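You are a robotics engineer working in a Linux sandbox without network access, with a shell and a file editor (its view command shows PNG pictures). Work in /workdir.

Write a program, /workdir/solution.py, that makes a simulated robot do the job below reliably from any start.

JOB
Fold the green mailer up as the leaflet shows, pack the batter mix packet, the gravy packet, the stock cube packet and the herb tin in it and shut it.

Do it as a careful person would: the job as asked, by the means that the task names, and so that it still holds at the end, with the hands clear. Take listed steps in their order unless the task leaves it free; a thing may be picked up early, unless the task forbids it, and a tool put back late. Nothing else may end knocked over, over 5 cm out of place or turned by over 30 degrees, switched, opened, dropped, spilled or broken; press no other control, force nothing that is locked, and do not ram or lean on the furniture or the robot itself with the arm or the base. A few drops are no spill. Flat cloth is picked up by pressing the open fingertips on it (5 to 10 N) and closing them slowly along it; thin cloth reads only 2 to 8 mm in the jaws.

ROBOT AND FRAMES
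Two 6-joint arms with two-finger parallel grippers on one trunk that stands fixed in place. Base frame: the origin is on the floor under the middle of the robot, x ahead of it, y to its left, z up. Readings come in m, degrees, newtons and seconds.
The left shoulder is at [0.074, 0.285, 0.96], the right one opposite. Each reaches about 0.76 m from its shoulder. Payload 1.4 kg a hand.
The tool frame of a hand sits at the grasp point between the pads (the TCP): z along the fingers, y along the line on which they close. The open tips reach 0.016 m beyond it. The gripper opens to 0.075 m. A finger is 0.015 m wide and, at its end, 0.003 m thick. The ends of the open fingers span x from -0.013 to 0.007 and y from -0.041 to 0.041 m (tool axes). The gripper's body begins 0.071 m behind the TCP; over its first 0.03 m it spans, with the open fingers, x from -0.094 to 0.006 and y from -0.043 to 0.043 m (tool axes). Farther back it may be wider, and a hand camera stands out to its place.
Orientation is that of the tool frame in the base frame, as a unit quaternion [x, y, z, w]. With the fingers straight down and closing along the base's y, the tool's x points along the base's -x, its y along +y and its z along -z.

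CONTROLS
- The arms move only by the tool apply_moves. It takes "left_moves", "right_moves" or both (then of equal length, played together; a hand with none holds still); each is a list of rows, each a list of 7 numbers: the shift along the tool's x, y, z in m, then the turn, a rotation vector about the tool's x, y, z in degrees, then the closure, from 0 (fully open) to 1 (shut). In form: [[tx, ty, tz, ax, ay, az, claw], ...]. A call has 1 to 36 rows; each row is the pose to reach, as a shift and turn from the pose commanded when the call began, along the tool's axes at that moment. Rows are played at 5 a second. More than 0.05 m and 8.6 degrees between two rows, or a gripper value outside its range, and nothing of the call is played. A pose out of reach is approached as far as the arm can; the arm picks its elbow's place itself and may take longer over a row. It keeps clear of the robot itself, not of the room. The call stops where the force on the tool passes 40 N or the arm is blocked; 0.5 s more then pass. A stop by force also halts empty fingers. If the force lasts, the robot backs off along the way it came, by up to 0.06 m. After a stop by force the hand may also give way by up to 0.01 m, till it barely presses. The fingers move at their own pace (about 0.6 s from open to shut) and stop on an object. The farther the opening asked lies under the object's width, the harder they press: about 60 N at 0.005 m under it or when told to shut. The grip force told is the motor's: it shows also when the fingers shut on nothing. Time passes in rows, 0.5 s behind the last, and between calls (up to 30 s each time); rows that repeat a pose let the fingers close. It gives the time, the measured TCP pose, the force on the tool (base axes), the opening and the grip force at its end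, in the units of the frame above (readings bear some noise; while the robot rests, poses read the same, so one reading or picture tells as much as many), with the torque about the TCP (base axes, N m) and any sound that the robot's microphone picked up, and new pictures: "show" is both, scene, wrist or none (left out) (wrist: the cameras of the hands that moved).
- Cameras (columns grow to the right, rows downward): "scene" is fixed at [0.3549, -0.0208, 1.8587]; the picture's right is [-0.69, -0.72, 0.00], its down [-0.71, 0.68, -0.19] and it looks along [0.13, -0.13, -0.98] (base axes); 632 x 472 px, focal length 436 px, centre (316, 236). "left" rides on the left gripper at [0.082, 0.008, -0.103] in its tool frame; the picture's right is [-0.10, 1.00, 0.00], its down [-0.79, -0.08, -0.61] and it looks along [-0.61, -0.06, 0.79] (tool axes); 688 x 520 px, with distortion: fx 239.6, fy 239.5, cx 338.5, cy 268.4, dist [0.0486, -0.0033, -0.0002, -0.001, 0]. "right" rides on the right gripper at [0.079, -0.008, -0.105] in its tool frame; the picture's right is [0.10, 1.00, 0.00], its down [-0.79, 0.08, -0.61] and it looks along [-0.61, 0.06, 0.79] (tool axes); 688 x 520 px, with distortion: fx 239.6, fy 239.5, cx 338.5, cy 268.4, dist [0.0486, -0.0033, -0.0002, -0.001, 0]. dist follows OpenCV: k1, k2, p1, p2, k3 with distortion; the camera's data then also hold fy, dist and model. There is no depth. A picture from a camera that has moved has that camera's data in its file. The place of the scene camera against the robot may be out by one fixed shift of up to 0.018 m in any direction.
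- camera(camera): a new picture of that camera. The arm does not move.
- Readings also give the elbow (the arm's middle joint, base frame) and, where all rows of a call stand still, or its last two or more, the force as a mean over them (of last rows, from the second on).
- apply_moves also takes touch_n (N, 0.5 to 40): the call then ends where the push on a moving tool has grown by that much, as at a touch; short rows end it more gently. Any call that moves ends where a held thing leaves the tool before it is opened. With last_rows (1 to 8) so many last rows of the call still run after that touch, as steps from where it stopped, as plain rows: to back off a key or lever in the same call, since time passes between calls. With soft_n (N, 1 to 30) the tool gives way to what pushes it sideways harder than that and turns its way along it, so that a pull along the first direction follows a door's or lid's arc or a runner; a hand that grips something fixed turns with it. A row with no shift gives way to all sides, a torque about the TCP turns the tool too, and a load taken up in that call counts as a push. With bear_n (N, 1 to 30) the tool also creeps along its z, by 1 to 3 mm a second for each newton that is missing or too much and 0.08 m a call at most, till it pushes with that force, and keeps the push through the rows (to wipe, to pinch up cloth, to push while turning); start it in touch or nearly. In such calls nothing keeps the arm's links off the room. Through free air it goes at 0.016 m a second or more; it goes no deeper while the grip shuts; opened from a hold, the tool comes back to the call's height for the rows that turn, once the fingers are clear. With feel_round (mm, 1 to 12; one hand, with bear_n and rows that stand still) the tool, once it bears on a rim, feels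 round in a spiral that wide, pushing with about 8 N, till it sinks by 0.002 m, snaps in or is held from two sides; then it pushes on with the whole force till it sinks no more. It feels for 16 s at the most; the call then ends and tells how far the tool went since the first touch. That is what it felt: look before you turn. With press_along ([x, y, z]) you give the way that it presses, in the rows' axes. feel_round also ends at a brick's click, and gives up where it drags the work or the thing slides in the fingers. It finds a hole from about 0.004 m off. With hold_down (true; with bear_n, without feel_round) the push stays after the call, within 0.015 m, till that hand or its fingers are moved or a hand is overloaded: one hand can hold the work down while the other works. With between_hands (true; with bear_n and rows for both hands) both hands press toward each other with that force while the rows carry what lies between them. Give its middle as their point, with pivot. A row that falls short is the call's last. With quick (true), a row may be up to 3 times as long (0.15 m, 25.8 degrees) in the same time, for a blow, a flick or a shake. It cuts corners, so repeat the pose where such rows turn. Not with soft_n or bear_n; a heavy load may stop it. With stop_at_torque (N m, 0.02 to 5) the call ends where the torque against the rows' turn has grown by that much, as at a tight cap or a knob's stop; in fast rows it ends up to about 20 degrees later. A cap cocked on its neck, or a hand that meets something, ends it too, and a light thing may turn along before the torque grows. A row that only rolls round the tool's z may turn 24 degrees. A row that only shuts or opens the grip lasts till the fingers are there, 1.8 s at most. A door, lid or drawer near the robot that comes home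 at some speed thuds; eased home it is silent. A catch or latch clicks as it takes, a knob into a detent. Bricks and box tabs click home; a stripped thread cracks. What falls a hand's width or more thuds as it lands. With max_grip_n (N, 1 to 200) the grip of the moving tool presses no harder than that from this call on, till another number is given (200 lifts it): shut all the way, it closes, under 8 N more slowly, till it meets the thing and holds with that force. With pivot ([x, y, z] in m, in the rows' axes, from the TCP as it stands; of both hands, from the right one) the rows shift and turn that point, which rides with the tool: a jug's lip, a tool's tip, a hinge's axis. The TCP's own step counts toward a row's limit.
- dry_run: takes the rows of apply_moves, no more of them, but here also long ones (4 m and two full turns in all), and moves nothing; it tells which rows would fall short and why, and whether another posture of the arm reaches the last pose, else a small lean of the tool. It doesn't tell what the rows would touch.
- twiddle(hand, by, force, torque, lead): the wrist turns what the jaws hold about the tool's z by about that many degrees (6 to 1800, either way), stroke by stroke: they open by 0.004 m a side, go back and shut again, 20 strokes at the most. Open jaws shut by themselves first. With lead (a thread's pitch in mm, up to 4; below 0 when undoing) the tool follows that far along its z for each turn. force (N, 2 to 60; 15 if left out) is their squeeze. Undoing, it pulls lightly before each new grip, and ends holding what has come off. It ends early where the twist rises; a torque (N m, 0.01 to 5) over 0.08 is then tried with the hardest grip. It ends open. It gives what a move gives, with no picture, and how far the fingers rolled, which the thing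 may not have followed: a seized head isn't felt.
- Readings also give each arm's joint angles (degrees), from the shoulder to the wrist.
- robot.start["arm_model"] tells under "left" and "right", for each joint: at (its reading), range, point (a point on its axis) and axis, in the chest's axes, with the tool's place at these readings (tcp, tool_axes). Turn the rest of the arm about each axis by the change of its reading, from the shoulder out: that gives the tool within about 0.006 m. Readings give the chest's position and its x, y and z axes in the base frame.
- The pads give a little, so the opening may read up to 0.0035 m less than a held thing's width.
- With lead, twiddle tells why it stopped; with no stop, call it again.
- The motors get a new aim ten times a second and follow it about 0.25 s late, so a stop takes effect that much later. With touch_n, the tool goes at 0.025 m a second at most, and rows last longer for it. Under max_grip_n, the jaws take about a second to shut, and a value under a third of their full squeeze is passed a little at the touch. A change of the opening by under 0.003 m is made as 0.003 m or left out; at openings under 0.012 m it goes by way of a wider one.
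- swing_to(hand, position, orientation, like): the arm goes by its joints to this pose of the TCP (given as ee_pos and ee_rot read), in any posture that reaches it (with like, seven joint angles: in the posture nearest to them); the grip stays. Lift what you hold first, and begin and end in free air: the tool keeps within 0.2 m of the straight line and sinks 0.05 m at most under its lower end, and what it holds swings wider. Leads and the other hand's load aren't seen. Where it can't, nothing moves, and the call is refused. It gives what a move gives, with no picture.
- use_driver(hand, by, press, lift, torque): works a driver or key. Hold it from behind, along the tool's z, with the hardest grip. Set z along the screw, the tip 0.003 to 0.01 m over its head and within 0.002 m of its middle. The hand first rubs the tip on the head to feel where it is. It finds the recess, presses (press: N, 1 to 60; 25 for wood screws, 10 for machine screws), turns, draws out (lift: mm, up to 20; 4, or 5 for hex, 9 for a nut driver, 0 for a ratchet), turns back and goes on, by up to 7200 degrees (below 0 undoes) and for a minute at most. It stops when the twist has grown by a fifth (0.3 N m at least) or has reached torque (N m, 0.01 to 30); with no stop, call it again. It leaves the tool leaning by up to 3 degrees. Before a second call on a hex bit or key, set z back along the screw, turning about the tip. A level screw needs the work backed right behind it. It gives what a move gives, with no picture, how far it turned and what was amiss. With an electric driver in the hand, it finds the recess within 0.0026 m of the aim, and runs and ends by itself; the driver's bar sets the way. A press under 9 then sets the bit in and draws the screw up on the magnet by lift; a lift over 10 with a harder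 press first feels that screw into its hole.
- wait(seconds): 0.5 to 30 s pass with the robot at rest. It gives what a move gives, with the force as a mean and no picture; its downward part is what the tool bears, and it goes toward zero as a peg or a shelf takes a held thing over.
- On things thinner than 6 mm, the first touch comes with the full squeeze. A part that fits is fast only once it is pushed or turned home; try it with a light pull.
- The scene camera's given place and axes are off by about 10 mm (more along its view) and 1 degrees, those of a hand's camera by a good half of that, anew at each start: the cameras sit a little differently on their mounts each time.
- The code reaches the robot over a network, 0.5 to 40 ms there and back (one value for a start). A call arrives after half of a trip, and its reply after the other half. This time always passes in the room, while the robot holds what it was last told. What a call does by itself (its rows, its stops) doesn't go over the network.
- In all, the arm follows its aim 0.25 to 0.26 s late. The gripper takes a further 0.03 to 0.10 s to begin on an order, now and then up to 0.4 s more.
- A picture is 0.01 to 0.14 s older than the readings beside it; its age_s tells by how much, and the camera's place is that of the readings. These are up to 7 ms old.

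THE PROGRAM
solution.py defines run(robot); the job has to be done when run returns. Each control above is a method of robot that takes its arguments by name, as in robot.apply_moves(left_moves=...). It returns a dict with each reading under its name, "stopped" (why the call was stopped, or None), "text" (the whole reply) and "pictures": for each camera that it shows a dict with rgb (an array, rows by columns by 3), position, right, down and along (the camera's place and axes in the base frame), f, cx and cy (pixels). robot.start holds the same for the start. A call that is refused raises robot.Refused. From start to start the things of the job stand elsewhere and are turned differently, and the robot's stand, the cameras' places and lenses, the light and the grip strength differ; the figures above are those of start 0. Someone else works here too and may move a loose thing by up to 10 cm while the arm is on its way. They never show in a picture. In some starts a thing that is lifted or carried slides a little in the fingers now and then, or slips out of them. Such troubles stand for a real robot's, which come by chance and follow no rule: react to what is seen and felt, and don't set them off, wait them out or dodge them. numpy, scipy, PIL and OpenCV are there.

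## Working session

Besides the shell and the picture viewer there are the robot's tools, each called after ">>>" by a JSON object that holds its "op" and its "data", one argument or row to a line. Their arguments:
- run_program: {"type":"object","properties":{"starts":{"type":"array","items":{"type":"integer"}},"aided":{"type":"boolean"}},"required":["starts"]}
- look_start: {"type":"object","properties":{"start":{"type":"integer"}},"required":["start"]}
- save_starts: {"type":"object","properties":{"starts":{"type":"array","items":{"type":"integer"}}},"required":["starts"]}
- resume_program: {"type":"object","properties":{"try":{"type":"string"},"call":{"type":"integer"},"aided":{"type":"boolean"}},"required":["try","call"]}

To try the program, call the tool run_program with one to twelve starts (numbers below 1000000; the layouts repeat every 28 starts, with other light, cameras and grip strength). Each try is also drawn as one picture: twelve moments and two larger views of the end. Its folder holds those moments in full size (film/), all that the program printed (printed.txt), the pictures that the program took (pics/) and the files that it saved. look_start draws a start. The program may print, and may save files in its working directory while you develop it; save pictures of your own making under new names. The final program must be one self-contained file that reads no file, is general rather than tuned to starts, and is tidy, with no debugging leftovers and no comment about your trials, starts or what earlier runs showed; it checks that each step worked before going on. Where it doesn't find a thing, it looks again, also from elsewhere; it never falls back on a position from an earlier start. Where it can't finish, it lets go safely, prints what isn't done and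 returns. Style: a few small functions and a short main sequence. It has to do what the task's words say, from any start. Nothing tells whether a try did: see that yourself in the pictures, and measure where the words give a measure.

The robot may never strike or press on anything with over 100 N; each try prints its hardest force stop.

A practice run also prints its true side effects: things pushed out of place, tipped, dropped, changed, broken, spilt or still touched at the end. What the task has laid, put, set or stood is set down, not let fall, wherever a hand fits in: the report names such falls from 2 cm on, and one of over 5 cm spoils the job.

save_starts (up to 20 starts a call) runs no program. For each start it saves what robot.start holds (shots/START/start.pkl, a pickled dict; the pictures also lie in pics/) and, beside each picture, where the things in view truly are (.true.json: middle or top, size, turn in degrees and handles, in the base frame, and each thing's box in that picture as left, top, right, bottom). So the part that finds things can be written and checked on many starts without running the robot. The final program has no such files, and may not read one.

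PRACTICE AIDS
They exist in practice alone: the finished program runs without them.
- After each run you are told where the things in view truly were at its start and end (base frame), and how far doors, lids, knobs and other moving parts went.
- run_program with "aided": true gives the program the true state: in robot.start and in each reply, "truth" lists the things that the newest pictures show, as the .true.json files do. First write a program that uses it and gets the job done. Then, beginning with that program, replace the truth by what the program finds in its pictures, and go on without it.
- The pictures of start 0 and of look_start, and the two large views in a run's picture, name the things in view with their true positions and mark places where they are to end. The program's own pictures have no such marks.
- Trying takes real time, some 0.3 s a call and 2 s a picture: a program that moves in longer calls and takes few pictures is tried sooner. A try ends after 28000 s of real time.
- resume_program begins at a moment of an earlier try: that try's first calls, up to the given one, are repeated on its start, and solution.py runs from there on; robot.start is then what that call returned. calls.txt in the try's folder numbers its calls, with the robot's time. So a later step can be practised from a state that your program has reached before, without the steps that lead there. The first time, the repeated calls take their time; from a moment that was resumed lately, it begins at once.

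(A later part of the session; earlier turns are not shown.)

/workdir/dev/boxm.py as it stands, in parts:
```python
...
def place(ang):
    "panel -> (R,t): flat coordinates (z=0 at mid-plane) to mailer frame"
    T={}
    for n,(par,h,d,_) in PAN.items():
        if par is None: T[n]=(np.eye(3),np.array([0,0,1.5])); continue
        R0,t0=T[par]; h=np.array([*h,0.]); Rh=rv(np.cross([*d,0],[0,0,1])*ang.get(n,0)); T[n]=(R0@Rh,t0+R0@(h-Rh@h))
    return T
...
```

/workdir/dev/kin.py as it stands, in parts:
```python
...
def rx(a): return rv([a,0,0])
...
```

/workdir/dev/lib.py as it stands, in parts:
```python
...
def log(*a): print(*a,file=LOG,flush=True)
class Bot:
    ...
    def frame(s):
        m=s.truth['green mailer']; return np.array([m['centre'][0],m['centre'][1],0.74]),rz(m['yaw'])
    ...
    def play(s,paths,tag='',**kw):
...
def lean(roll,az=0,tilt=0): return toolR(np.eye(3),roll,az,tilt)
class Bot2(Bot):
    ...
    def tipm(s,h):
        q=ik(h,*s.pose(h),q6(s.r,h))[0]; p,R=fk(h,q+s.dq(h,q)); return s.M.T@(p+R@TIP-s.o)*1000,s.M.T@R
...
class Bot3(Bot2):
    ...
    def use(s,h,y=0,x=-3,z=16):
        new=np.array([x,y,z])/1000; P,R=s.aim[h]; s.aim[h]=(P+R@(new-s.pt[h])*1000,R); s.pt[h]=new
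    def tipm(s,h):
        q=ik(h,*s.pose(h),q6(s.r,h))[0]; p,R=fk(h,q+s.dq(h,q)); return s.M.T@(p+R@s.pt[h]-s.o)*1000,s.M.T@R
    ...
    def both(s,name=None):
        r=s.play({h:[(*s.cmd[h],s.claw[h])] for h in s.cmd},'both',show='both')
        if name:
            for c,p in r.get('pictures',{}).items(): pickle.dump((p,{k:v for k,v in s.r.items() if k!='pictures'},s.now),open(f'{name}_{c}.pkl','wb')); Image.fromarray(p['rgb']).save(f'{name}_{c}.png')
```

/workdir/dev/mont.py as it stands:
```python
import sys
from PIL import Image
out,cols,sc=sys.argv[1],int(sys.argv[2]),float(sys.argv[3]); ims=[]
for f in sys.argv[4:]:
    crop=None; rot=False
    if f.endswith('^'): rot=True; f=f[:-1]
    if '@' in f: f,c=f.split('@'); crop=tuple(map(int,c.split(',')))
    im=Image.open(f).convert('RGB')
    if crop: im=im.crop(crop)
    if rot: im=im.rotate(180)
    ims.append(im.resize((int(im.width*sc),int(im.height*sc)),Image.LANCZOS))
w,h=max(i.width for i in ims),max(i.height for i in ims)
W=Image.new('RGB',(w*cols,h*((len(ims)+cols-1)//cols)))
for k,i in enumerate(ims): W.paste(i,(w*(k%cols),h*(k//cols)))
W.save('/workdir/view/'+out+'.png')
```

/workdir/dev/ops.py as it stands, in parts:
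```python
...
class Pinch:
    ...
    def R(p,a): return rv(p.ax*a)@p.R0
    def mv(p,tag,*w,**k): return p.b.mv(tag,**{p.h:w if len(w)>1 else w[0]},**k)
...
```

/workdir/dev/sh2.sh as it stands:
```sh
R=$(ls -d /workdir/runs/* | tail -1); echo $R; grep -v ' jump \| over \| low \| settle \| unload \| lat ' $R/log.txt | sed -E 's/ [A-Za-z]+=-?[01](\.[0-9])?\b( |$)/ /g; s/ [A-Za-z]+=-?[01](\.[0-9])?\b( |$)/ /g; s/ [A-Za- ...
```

```bash
cd /workdir; ls runs/066_start21; python3 dev/mont.py s7 2 1.0 runs/066_start21/s7_right.png runs/066_start21/s7_left.png runs/066_start21/s7_scene.png runs/066_start21/s6_right.png; grep -i 'click\|text' runs/066_start21/log.txt | head; tail -5 runs/066_start21/calls.txt | cut -c1-300
```

```text
calls.txt
film
film.png
log.txt
pics
printed.txt
s6_left.pkl
s6_left.png
s6_right.pkl
s6_right.png
s6_scene.pkl
s6_scene.png
s7_left.pkl
s7_left.png
s7_right.pkl
s7_right.png
s7_scene.pkl
s7_scene.png
solution.py
st
353 522.6 s apply_moves
354 524.6 s apply_moves
355 525.3 s apply_moves
356 527.5 s apply_moves
357 528.3 s apply_moves
```

View /workdir/view/s7.png

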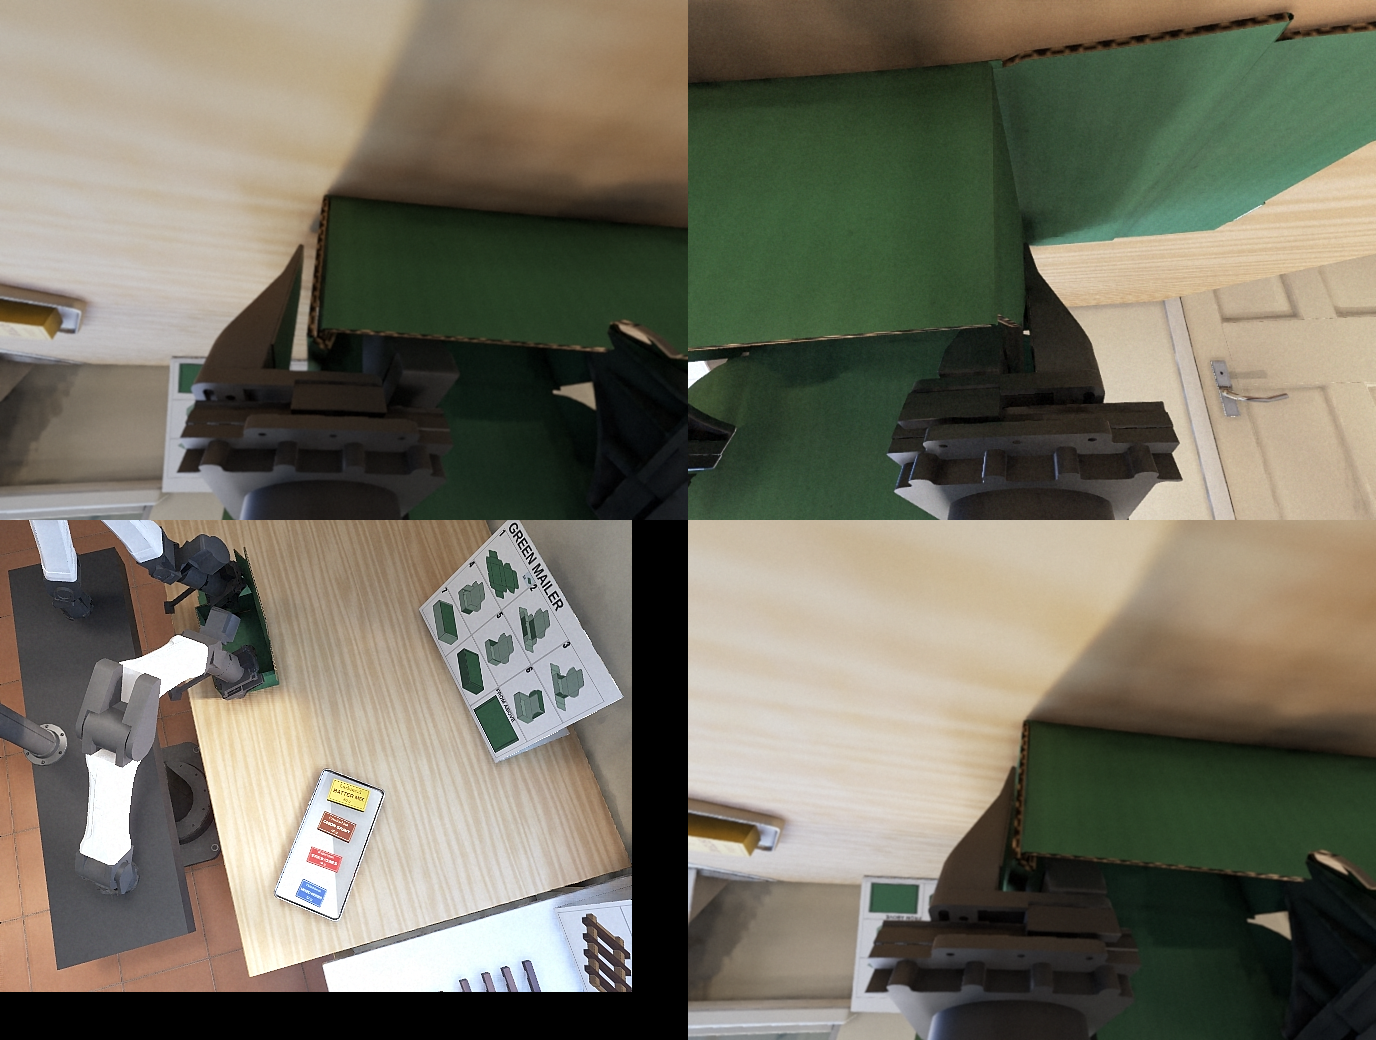

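```bash
cd /workdir; cut -c1-150 runs/066_start21/log.txt; cat dev/boxm.py; cat dev/plan.py | head -110
```

```text
#334 under | r(212 -16.0 75.3) e(15 -6 -8) r(-2 -3 -1) F(4 0 2) g0 | M(-2 -3 2 y-2 t0) B=90.1 LW=20.8 LFe=92.1 LBe=92.8 RO=21.9 LT=-0.2 RT=17.2 LI=0.8
#338 roll4 | r(152 -7.3 106.9) e(-6 2 3) r(1 1 1) F(2 -1 1) g11 | M(-1 -1 2 y-1 t0) LW=19.4 LFe=91 RFe=80.7 LBe=92 RO=52.7 LT=-0.2 RT=29.3 RI=9.9  
#342 roll8 | r(110 -10.4 99.7) e(2 -4 -3) r(-1 -1 0) F(3 -2 0) g40 | M(-2 -3 2 y-2 t0) LFe=92.4 RFe=88.9 LBe=93.1 RBe=89.4 RO=86.7 LT=-0.2 RT=24.1 RI=
#344 roll10 | r(96 -9.2 85.4) e(-1 -4 -1) r(-1 0 1) F(2 -3 3) g56 | M(-3 -4 1 y-3 t0) LFe=93.1 RFe=92 LBe=93.7 RBe=90 RO=90.4 LT=-0.2 RT=43.2 RI=13  
#346 roll12 | r(94 -6.7 65.0) e(2 -1 -1) r(0 0 0) F(2 -4 5) g62 | M(-3 -4 1 y-3 t0) RW=-0.3 LFe=93.3 RFe=95 LBe=93.8 RBe=89.6 RO=89.8 LT=-0.2 RT=73.6 
#348 roll14 | r(101 -4.1 42.5) e(6 2 -4) r(0 -1 -1) F(1 -2 5) g66 | M(-3 -4 1 y-3 t0) RW=-0.3 LFe=93.3 RFe=89.2 LBe=93.8 RBe=89.5 RO=87.8 LT=-0.2 RT=7
#349 roll15 | r(102 -2.5 39.4) e(7 5 3) r(1 -1 -1) F(2 -3 4) g62 | M(-3 -4 1 y-3 t0) RW=0.3 LFe=93 RFe=89.2 LBe=93.6 RBe=89.5 RO=88.1 LT=-0.2 RT=74.3 
#350 roll16 | r(106 0.8 27.2) e(7 9 1) r(1 -1 -2) F(3 0 3) g59 | M(-2 -3 2 y-2 t0) LW=19.5 LFe=92.4 RFe=89.3 LBe=93.1 RBe=89.5 RO=88.7 LT=-0.2 RT=73.6
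#351 roll17 | r(113 0.5 20.8) e(12 10 3) r(1 -1 -3) F(6 -1 4) g50 | M(-2 -2 2 y-2 t0) LW=19 LFe=91.8 RFe=89.7 LBe=92.5 RBe=89.6 RO=89.4 LT=-0.2 RT=73.
#352 roll18 | r(111 5.1 21.3) e(7 15 6) r(1 1 -5) F(8 0 5) g46 | M(0 2 2 y-0 t0) LW=18.6 LFe=89.8 RFe=89.7 LBe=90.8 RBe=89.6 LO=0.3 RO=89.4 LT=-0.2 RT
#353 roll19 | r(111 4.5 20.7) e(4 14 6) r(2 1 -4) F(8 0 4) g46 | M(0 2 2 y1 t0) LW=18.6 LFe=89.8 RFe=89.7 LBe=90.8 RBe=89.6 LO=0.3 RO=89.4 LT=-0.2 RT=
#354 squeeze | r(100 -21.5 9.7) e(0 0 0) r(0 0 0) F(1 -1 4) g11 | M(-1 3 1 y1 t0) LW=18.5 LFe=89.4 RFe=90.4 LBe=90.4 RBe=89.8 LO=0.5 RO=90.2 LT=-0.2 R
#355 both | l(-104 25.4 25.8) e(-1 0 0) r(0 0 0) F(-1 0 0) g2 | r(100 -21.4 9.9) e(0 0 0) r(0 0 0) F(2 0 5) g9 | M(-1 3 1 y1 t0) F=83.6 LW=18.6 LFe=89
#356 open | r(95 -19.2 10.7) e(-5 2 1) r(0 1 0) F(-1 0 0) g38 | M(-1 4 1 y1 t0) F=83.2 LW=18.5 LFe=89.4 RFe=89.4 LBe=90.3 LO=0.4 RO=88.9 LT=-0.2 RT=64
#357 both | l(-104 25.5 25.8) e(-1 1 0) r(0 0 0) F(0 0 2) g2 | r(95 -19.2 10.7) e(-5 2 1) r(0 1 0) F(-1 0 0) g38 | M(-1 4 1 y1 t0) F=83.2 LW=18.5 LFe=
import numpy as np, cv2
from kin import *
def mirror(P): return [(-x,y) for x,y in P[::-1]]
def sym(P): return P+mirror(P)
EAR=[(105,69),(162,69),(166,73),(166,113.5),(141,126),(105,128.5)]
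WING=[(96.5,133),(112,139),(125,149),(140,167),(152.3,188),(152.3,234),(96.5,254)]
# name: parent, hinge point, direction from hinge into the panel, outline
PAN={'base':(None,None,None,sym([(108,-66.5),(108,66.5)])),
 'F':('base',(0,-66.5),(0,-1),sym([(0,-120.5),(7.4,-123.6),(10.5,-131),(105,-131),(105,-66.5)])),
 'B':('base',(0,66.5),(0,1),sym([(105,66.5),(105,131)])),
 'Lid':('B',(0,131),(0,1),sym([(96.5,131),(96.5,260.7)])),
 'Tuck':('Lid',(0,260.7),(0,1),sym([(92,260.7),(92,299),(89,309),(82,316),(72,319)]))}
for s,n in((1,'R'),(-1,'L')):
    m=lambda P:[(s*x,y) for x,y in (P if s>0 else P[::-1])]
    PAN[n+'Fe']=('F',(s*105,0),(s,0),m([(x,-y) for x,y in EAR[::-1]]))
    PAN[n+'Be']=('B',(s*105,0),(s,0),m(EAR))
    PAN[n+'W']=('Lid',(s*96.5,0),(s,0),m(WING))
    PAN[n+'O']=('base',(s*108,0),(s,0),m([(108,-67.3),(173.3,-67.3),(173.3,67.3),(108,67.3)]))
    PAN[n+'T']=(n+'O',(s*173.3,0),(s,0),m([(173.3,-63),(180,-63),(180,63),(173.3,63)]))
    PAN[n+'I']=(n+'T',(s*180,0),(s,0),m([(180,-63),(243,-60),(243,60),(180,63)]))
def place(ang):
    "panel -> (R,t): flat coordinates (z=0 at mid-plane) to mailer frame"
    T={}
    for n,(par,h,d,_) in PAN.items():
        if par is None: T[n]=(np.eye(3),np.array([0,0,1.5])); continue
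        R0,t0=T[par]; h=np.array([*h,0.]); Rh=rv(np.cross([*d,0],[0,0,1])*ang.get(n,0)); T[n]=(R0@Rh,t0+R0@(h-Rh@h))
    return T
def poly_dist(P,xy):
    P=np.array(P,float); A=P; Bq=np.roll(P,-1,0); d=Bq-A; w=xy[:,None]-A[None]
    t=np.clip((w*d).sum(-1)/((d*d).sum(-1)+1e-9),0,1); e=np.linalg.norm(w-t[...,None]*d,axis=-1).min(1)
    ins=(((A[:,1]>xy[:,None,1])!=(Bq[:,1]>xy[:,None,1]))&(xy[:,None,0]<A[:,0]+d[:,0]*w[...,1]/(d[:,1]+1e-12))).sum(1)%2==1
    return np.where(ins,0,e)
def card_dist(pts,rad,ang):
    out={}
    for n,(R,t) in place(ang).items():
        L=(pts-t)@R; out[n]=np.hypot(poly_dist(PAN[n][3],L[:,:2]),L[:,2])-1.5-rad
    return out
def cloud(g):
    "gripper spheres in the tool frame (mm): points, radii, part (0 finger, 1 rest)"
    P=[]
    for z in np.arange(16,-72,-4.):
        x0=np.interp(z,[-71,-54,-16,16],[-70,-58,-30,-8]); x1=np.interp(z,[-54,-16,16],[6,5,2]); th=np.interp(z,[-54,-16,16],[21,6,1.5])
        for x in np.linspace(x0,x1,int((x1-x0)/6)+2):
            for s in(1,-1): P+=[(x,s*g/2,z,0,0),(x,s*(g/2+th),z,0,0)]
    for z in(-71,-81,-91,-101):
        for x in np.linspace(-94,6,18):
            for y in np.linspace(-43,43,15):
                if z==-71 or abs(y)==43 or x in(-94,6): P.append((x,y,z,0,1))
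    for z in np.arange(-110,-200,-15): P.append((-44,0,z,36,1))
    P+=[(82,0,-110,25,1),(55,0,-105,15,1),(30,0,-100,15,1),(-44,0,-205,48,1)]
    P=np.array(P,float); return P[:,:3],P[:,3],P[:,4]
CL={}
def clearance(tip,R,ang,g=0,pt=(-3,0,16),skip=12):
    "smallest distances (finger beyond skip mm from the tip, rest) with the panel's name"
    if g not in CL: CL[g]=cloud(g)
    P,r,part=CL[g]; W=np.array(tip)+(P-pt)@R.T; D=card_dist(W,r,ang); D['table']=W[:,2]-r; res=[]
    for m in((part==0)&(P[:,2]<16-skip),part==1):
        k=min(D,key=lambda n:D[n][m].min()); res.append((k,int(round(D[k][m].min()))))
    return res
import os,sys; os.makedirs('/tmp/mock',exist_ok=True); os.chdir('/tmp/mock'); sys.path.insert(0,'/workdir/dev')
from lib import *
from boxm import clearance
POSES=((.355,.12),(.36,.163),(.355,.25),(.415,.12),(.415,.25))
def Q(h,P,R,o=(0.36,0.163),yaw=-90,y=0,N=0,m=5,pc=0.006):
    M=rz(yaw); R=M@R; pt=TIP+[0,y/1000,0]; q,e=ik(h,np.array([*o,.74])+M@np.array(P)/1000-R@pt,R)
    p,RR,ps,ax=fk(h,q,True); qc=q+np.degrees(np.cross(ax,p+RR@pt-ps)@[0,0,-N]/KP)
    return q if e<1e-3 and all(np.all(x>LO+m) and np.all(x<HI-m) and clear(h,x)>pc for x in(q,qc)) else None
def ok(h,P,R,**k): return ''.join('-' if Q(h,P,R,o=o,**k) is None else 'x' for o in POSES)
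from boxm import place,card_dist,cloud,CL
def onp(n,x,y,off,ang):
    "point of panel n at flat (x,y), off mm toward its inner face"
    R,t=place(ang)[n]; return R@np.array([x,y,off])+t
def clr(tip,R,ang,g=0,y=0,skip=12,free=()):
    if g not in CL: CL[g]=cloud(g)
    P,r,part=CL[g]; W=np.array(tip)+(P-[-3,y,16])@R.T; D=card_dist(W,r,ang); D['table']=W[:,2]-r
    fing=(part==0)&(P[:,2]<16-skip); body=part==1
    return min([(D[k][body].min(),k+'/b') for k in D]+[(D[k][fing].min(),k) for k in D if k not in free])
def orients(rolls=range(0,360,30),tilts=(15,30,45),azs=range(0,360,30)):
    return [(r,0,0) for r in rolls]+[(r,a,t) for r in rolls for t in tilts for a in azs]
def scan(h,samples,O,N=0,free=(),need=3,skip=12):
    "samples: (P,angles[,g,y]); returns [(clearance,name,orientation,q per pose per sample)]"
    out=[]
    for o in O:
        R=lean(*o); c=(999,''); 
        if Q(h,samples[0][0],R,N=N) is None: continue
        for s in samples:
            c=min(c,clr(s[0],R,s[1],*s[2:],free=free,skip=skip))
            if c[0]<need: break
        if c[0]<need: continue
        qs=[]
        for p in POSES:
            qs.append([Q(h,s[0],R,o=p,N=N,y=s[3] if len(s)>3 else 0) for s in (samples[0],samples[len(samples)//2],samples[-1])])
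            if any(q is None for q in qs[-1]): break
        else: out.append((round(c[0]),c[1],o,qs))
    return sorted(out,key=lambda x:-x[0])
def pgap(ql,qr,cl=1,cr=1): return round(1000*min(gap(a,b,cl,cr) for A,Bq in zip(ql,qr) for a,b in zip(A,Bq) if a is not None and b is not None))
def top(L,n=12): print(len(L),' '.join(f'{c}{k}{o}'.replace(' ','') for c,k,o,_ in L[:n]))
def slerp(Ra,Rb,f): return Ra@rv(f*Rot.from_matrix(Ra.T@Rb).as_rotvec(degrees=True))
def clr2(s,R,own,allow=12):
    "own panel may be met by the finger: counts with a bonus"
    tip,ang=s[:2]; g=s[2] if len(s)>2 else 0; y=s[3] if len(s)>3 else 0
    if g not in CL: CL[g]=cloud(g)
    P,r,part=CL[g]; W=np.array(tip)+(P-[-3,y,16])@R.T; D=card_dist(W,r,ang); D['table']=W[:,2]-r
    fing=(part==0)&(P[:,2]<4); body=part==1
    return min([(D[k][body].min(),k+'/b') for k in D]+[(D[k][fing].min()+(allow if k in own else 0),k) for k in D])
def one(h,s,R,own,need,N=0):
    y=s[3] if len(s)>3 else 0
    if Q(h,s[0],R,N=N,y=y) is None: return None
    c=clr2(s,R,own)
    if c[0]<need: return None
    qs=[]
    for p in POSES:
        qs.append(Q(h,s[0],R,o=p,N=N,y=y))
        if qs[-1] is None: return None
    return c,qs
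def scan2(h,S,O,own,need=12,maxturn=110,most=250):
    ends=[[(o,r) for o in O for r in [one(h,s,lean(*o),own,need)] if r] for s in(S[0],S[-1])]
    print('ends',len(ends[0]),len(ends[1]))
    pairs=[]
    for a,ra in ends[0]:
        for b,rb in ends[1]:
            t=np.degrees(Rot.from_matrix(lean(*a).T@lean(*b)).magnitude())
            if t<=maxturn: pairs.append((t/8-min(ra[0][0],rb[0][0],20),t,a,b,ra,rb))
    pairs.sort(key=lambda x:x[0]); out=[]
    for _,t,a,b,ra,rb in pairs[:most]:
        rs=[ra]
        for i in range(1,len(S)-1):
            rs.append(one(h,S[i],slerp(lean(*a),lean(*b),i/(len(S)-1)),own,need))
            if rs[-1] is None: break
        else:
            rs.append(rb); c=min(r[0] for r in rs); out.append((round(c[0]),c[1],(a,b,round(t)),list(zip(*[r[1] for r in rs]))))
    return sorted(out,key=lambda x:-x[0]+x[2][2]/20)
from boxm import poly_dist,PAN
def dense(W,step=4,turn=4):
    out=[]
    for (P0,R0),(P1,R1) in zip(W,W[1:]):
        P0,P1=np.array(P0,float),np.array(P1,float)
        n=int(1+max(np.linalg.norm(P1-P0)/step,np.degrees(Rot.from_matrix(R0.T@R1).magnitude())/turn))
        out+=[(P0+k/n*(P1-P0),slerp(R0,R1,k/n)) for k in range(n)]
    return out+[(np.array(W[-1][0],float),W[-1][1])]
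def fine(g):
    P=[]
    for z in np.arange(16,-60,-2.):
        x0=np.interp(z,[-71,-54,-16,16],[-70,-58,-30,-8]); x1=np.interp(z,[-54,-16,16],[6,5,2]); th=np.interp(z,[-54,-16,16],[21,6,1.5])
        for x in np.linspace(x0,x1,int((x1-x0)/3)+2):
            for s in(1,-1): P+=[(x,s*(g/2+th),z)]+([(x,s*(g/2+th*f),z) for f in(0,.33,.66)] if x in(x0,x1) else [])
    return np.array(P)
FINE=fine(0)
def pdist(n,W,ang):
    R,t=place(ang)[n]; L=(W-t)@R; m=np.abs(L[:,2])<12
    return np.hypot(poly_dist(PAN[n][3],L[m,:2]),L[m,2]).min()-1.5 if m.any() else 9
def sweep(h,W,ang,n,off=(0,0,0),full=True):
    "pushes panel n quasi-statically; returns E along the way, least clearance, IK"
    ang=dict(ang); ang.setdefault(n,0); Es=[]; c=(99,''); D=dense(W,2,2); bad=set()
    for i,(P,R) in enumerate(D):
        X=P+off+(FINE-[-3,0,16])@R.T
        while pdist(n,X,ang)<0.3 and ang[n]<180: ang[n]+=1
        Es.append(ang[n])
        if full and (i%6==0 or i==len(D)-1):
            k=clr(P+off,R,ang,free=(n,),skip=0); c=min(c,(round(k[0]),k[1],i*100//len(D)))
            if i%12==0 or i==len(D)-1: bad|={(j,i*10//len(D)) for j,p in enumerate(POSES) if Q(h,P,R,o=p) is None}
    return [Es[int(f*(len(Es)-1))] for f in np.linspace(0,1,9)],int(np.diff(Es).max()),c,sorted(bad)
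```

```bash
cd /workdir; ls runs/066_start21/film; python3 - <<'E'
import pickle
for n in (349,351,352,353,354):
    r=pickle.load(open(f'/workdir/runs/066_start21/st/r{n}.pkl','rb')); print(n,r['text'][:900].replace('\n',' | ')); print()
E
```

```text
00_251s.png
01_267s.png
02_297s.png
03_314s.png
04_353s.png
05_372s.png
06_417s.png
07_441s.png
08_491s.png
09_517s.png
10_528s.png
11_528s.png
349 clock: 519.4 | left_ee_pos: [0.3888, 0.2672, 0.7631] | left_ee_rot: [-0.013, 0.958, -0.003, 0.287] | left_contact_force: [-1.4, 3.2, 11.4] | left_ft_torque: [0.02, -0.59, 0.13] | left_finger_gap: 0.0022 | left_gripper_force: 51.2 | left_joint angles: [6.6, 20.2, 0.0, 144.1, -17.5, 93.8, 7.0] | left_elbow: [0.1701, 0.287, 1.208] | right_ee_pos: [0.3625, 0.0656, 0.7983] | right_ee_rot: [-0.002, 0.968, 0.109, 0.224] | right_contact_force: [-2.6, -1.9, 3.7] | right_ft_torque: [0.19, -0.04, 0.01] | right_finger_gap: 0.0625 | right_gripper_force: 1.5 | right_joint angles: [50.6, 37.8, 0.0, 99.6, 15.9, 101.6, 47.5] | right_elbow: [0.175, -0.1599, 1.169] | right joints allow a turn about the tool's z of: [70.0, -170.0] | chest position: [-0.0002, -0.0002, 0.9602] | chest axes: [[1.0, 0.0, 0.0003], [0.0, 1.0, 0.0001], [-0.0003, -0.0001, 1.0]]

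351 clock: 521.2 | left_ee_pos: [0.3888, 0.2674, 0.763] | left_ee_rot: [-0.013, 0.958, -0.002, 0.287] | left_contact_force: [-1.2, 3.5, 11.7] | left_ft_torque: [-0.08, -0.54, 0.11] | left_finger_gap: 0.0022 | left_gripper_force: 51.4 | left_joint angles: [6.6, 20.2, 0.0, 144.1, -17.5, 93.8, 7.0] | left_elbow: [0.1711, 0.2871, 1.2079] | right_ee_pos: [0.3656, 0.0577, 0.7788] | right_ee_rot: [0.026, 0.972, 0.044, 0.229] | right_contact_force: [-1.2, -6.0, 3.9] | right_ft_torque: [0.72, -0.18, -0.39] | right_finger_gap: 0.0503 | right_gripper_force: 5.3 | right_joint angles: [51.7, 42.8, 0.0, 94.1, 22.5, 107.8, 51.5] | right_elbow: [0.184, -0.144, 1.1539] | right joints allow a turn about the tool's z of: [60.0, -170.0] | chest position: [-0.0002, -0.0002, 0.9602] | chest axes: [[1.0, 0.0, 0.0003], [0.0, 1.0, 0.0002], [-0.0003, -0.0002, 1.0]]

352 clock: 521.9 | left_ee_pos: [0.389, 0.2683, 0.7628] | left_ee_rot: [-0.015, 0.958, -0.001, 0.287] | left_contact_force: [0.1, 3.5, 11.8] | left_ft_torque: [-0.29, -0.43, 0.16] | left_finger_gap: 0.0022 | left_gripper_force: 51.1 | left_joint angles: [6.6, 20.3, 0.0, 144.1, -17.5, 94.1, 7.2] | left_elbow: [0.1711, 0.2871, 1.2079] | right_ee_pos: [0.3704, 0.06, 0.779] | right_ee_rot: [0.05, 0.972, 0.028, 0.229] | right_contact_force: [0.1, -8.5, 5.0] | right_ft_torque: [1.4, -0.19, -0.67] | right_finger_gap: 0.0459 | right_gripper_force: 10.2 | right_joint angles: [51.8, 44.7, 0.0, 90.2, 26.5, 109.4, 54.4] | right_elbow: [0.1871, -0.138, 1.1479] | right joints allow a turn about the tool's z of: [60.0, -170.0] | chest position: [-0.0002, -0.0003, 0.9602] | chest axes: [[1.0, 0.0, 0.0002], [0.0, 1.0, 0.0002], [-0.0002, -0.0002, 1.0]]

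353 clock: 522.6 | left_ee_pos: [0.3889, 0.2683, 0.7628] | left_ee_rot: [-0.015, 0.958, -0.001, 0.287] | left_contact_force: [-0.7, 3.9, 11.7] | left_ft_torque: [-0.28, -0.49, 0.17] | left_finger_gap: 0.0022 | left_gripper_force: 51.7 | left_joint angles: [6.6, 20.3, 0.0, 144.1, -17.5, 94.1, 7.2] | left_elbow: [0.1711, 0.2871, 1.2079] | right_ee_pos: [0.3697, 0.0603, 0.7784] | right_ee_rot: [0.051, 0.971, 0.026, 0.23] | right_contact_force: [0.2, -8.4, 4.2] | right_ft_torque: [1.38, -0.18, -0.72] | right_finger_gap: 0.0459 | right_gripper_force: 9.5 | right_joint angles: [52.0, 44.8, 0.0, 90.1, 26.6, 109.7, 54.8] | right_elbow: [0.187, -0.1379, 1.1468] | right joints allow a turn about the tool's z of: [60.0, -170.0] | chest position: [-0.0002, -0.0003, 0.9602] | chest axes: [[1.0, 0.0, 0.0002], [0.0, 1.0, 0.0002], [-0.0002, -0.0002, 1.0]]

354 clock: 524.6 | left_ee_pos: [0.3922, 0.2687, 0.7639] | left_ee_rot: [-0.018, 0.956, 0.0, 0.294] | left_contact_force: [-1.0, 0.5, 1.9] | left_mean force: [-0.85, 2.63, 12.7] | left_ft_torque: [-0.09, -0.04, 0.01] | left_finger_gap: 0.0022 | left_gripper_force: 51.7 | left_joint angles: [6.6, 20.4, 0.0, 144.0, -18.4, 94.4, 7.4] | left_elbow: [0.1709, 0.2869, 1.207] | right_ee_pos: [0.3438, 0.0703, 0.7674] | right_ee_rot: [-0.009, 0.977, 0.019, 0.211] | right_contact_force: [-0.7, -0.8, 3.9] | right_mean force: [0.3, -5.34, 4.53] | right_ft_torque: [0.07, -0.02, -0.07] | right_finger_gap: 0.0111 | right_gripper_force: 5.2 | right_joint angles: [54.9, 46.2, 0.0, 90.0, 27.3, 108.3, 51.2] | right_elbow: [0.1809, -0.1282, 1.143] | right joints allow a turn about the tool's z of: [60.0, -170.0] | chest position: [-0.0002, -0.0002, 0.9602] | chest axes: [[1.0, 0.0, 0.0002], [0.0, 1.0, 0.0001], [-0.0002, -0.0001, 1.0]] | stopped in row 1 (
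```

View /workdir/runs/066_start21/film.png

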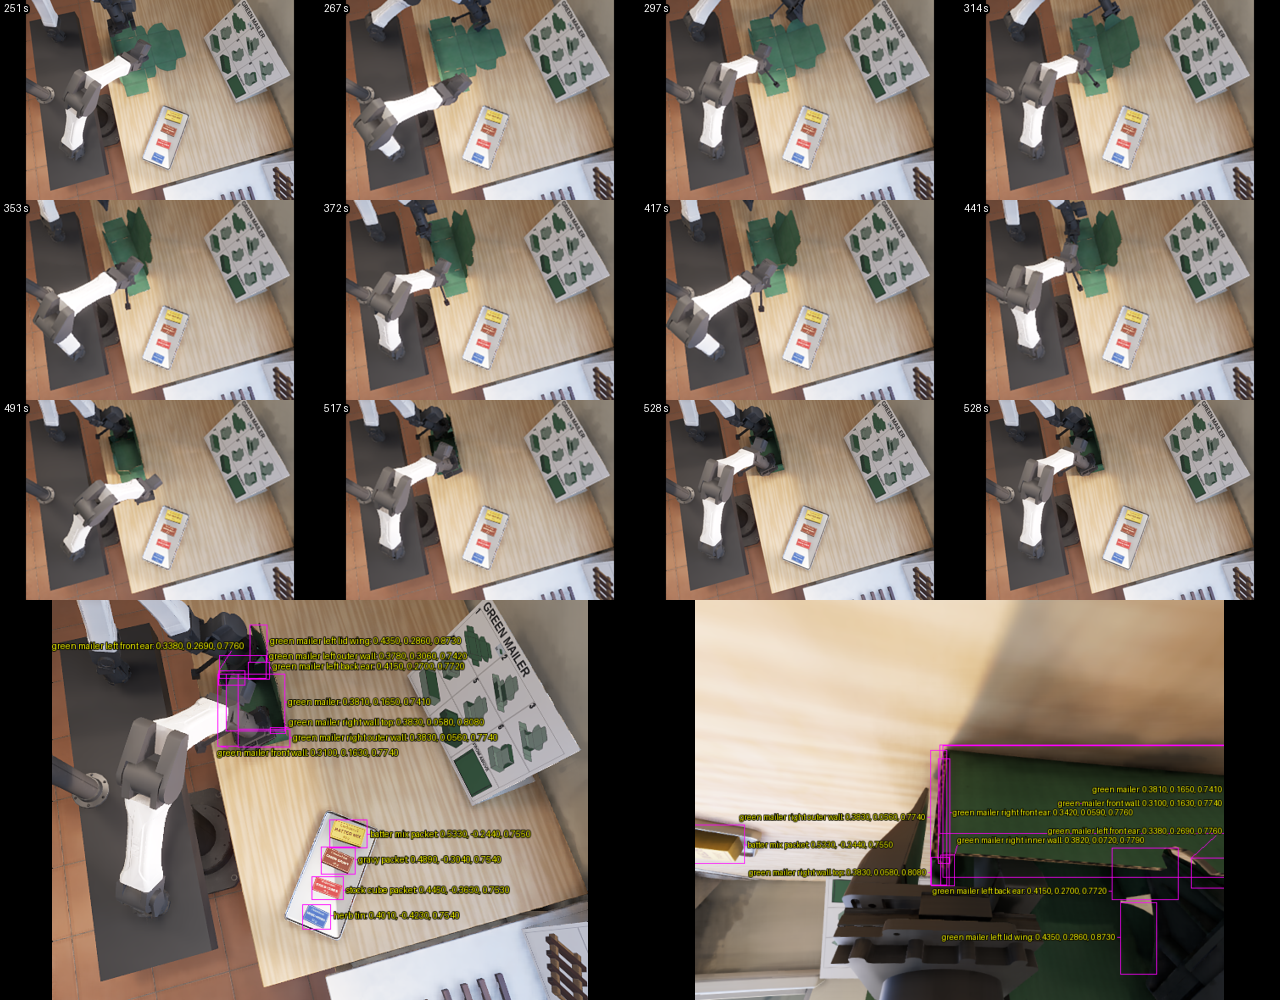

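```bash
cd /workdir; cat >> dev/ops.py <<'E'
def roll4(s,O0,Y=-10,beta=33,l0=15):
    n='RL'[s<0]; out=[]
    def pt(O,T,I,l,al,g,f=0):
        A={n+'O':O,n+'T':T,n+'I':I}; R,t=place(A)[n+'I']; Rt=rx(beta)@lean(90,90+90*s,al)
        return (R@[s*(180+l),Y,-2]+t-s*g/2*Rt[:,1],Rt,1-g/75,f*R[:,2])
    out.append([pt(O,16,10,np.interp(O,[30,70],[52,40]),np.interp(O,[30,90],[22,25]),np.interp(O,[45,90],[0,40]),np.interp(O,[O0,50],[0,2])) for O in np.linspace(O0,90,8)])
    out.append([pt(90,30,10,38,24,50,4),pt(90,45,10,32,22,50,5),pt(90,60,10,24,20,50,6)])
    out.append([pt(90,75,8,l0+2,18,50,9)]); out.append([pt(90,90,8,l0,15,50,12)]); out.append([pt(90,105,8,l0,15,50,15)]); out.append([pt(90,115,8,l0,15,50,18)]*6)
    out.append([pt(90,105,15,30,15,56,6),pt(90,100,35,42,12,60,4)])
    out.append([pt(90,100,55,48,6,48,3),pt(90,95,75,48,0,30,3)])
    out.append([pt(90,92,88,48,0,16,3)])
    return out
def side_wall4(b,s,O0):
    h='left' if s<0 else 'right'; W=roll4(s,O0); b.use(h,0)
    b.mv('under',step=6,turn=5,track=3,fstep=3,hold=0,max_grip_n=15,**{h:W[0][0]})
    for i,w in enumerate(W): b.mv(f'roll{i}',step=10,turn=8,track=2,hold=0,**{h:w})
    b.play({h:[(*b.cmd[h],1)]*8},'squeeze',max_grip_n=25)
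E
cat > solution.py <<'E'
import sys,time; sys.path.insert(0,'/workdir/dev')
from ops import *
@guard
def run(robot):
    b=Bot3(robot,'/workdir/runs/065_start21/st/332.pkl')
    side_wall4(b,1,32); b.both('s6')
    b.mv('drag',fstep=3,hold=3,right=(None,None,None,(0,0,-22)),max_grip_n=40)
    b.mv('unload',fstep=8,right=(None,None,None,(0,0,0)))
    b.play({'right':[(*b.cmd['right'],.5)]*4},'open'); b.both('s7')
E
ANG=F=81,B=87 python3 dev/mock.py 21 /workdir/runs/065_start21/st/r332.pkl; grep -A1 '!\|EXC' /tmp/mock/log.txt | head
```

```text
mock done 39 calls 38 s
   PLATFORM cmd! right [111.  -6.  57.]
   PLATFORM cmd! right [111.  -6.  56.]
#352 roll4 | r(196 -61.4 -17.9) e(85 -55 -73) r(-11 -17 -1) F(2 -1 0) g50 | M(-1 -1 2 y-1 t0) B=90 LW=20.8 LFe=91.1 LBe=92.1 RO=25.4 LT=-0.2 RT=20.4 LI=0.8 RI=13.6  
   PLATFORM cmd! right [112.  -6.  54.]
   PLATFORM cmd! right [112.  -6.  53.]
   PLATFORM cmd! right [112.  -6.  52.]
   PLATFORM cmd! right [112.  -6.  52.]
   PLATFORM cmd! right [112.  -6.  52.]
   PLATFORM cmd! right [112.  -6.  52.]
   PLATFORM cmd! right [112.  -6.  52.]
```

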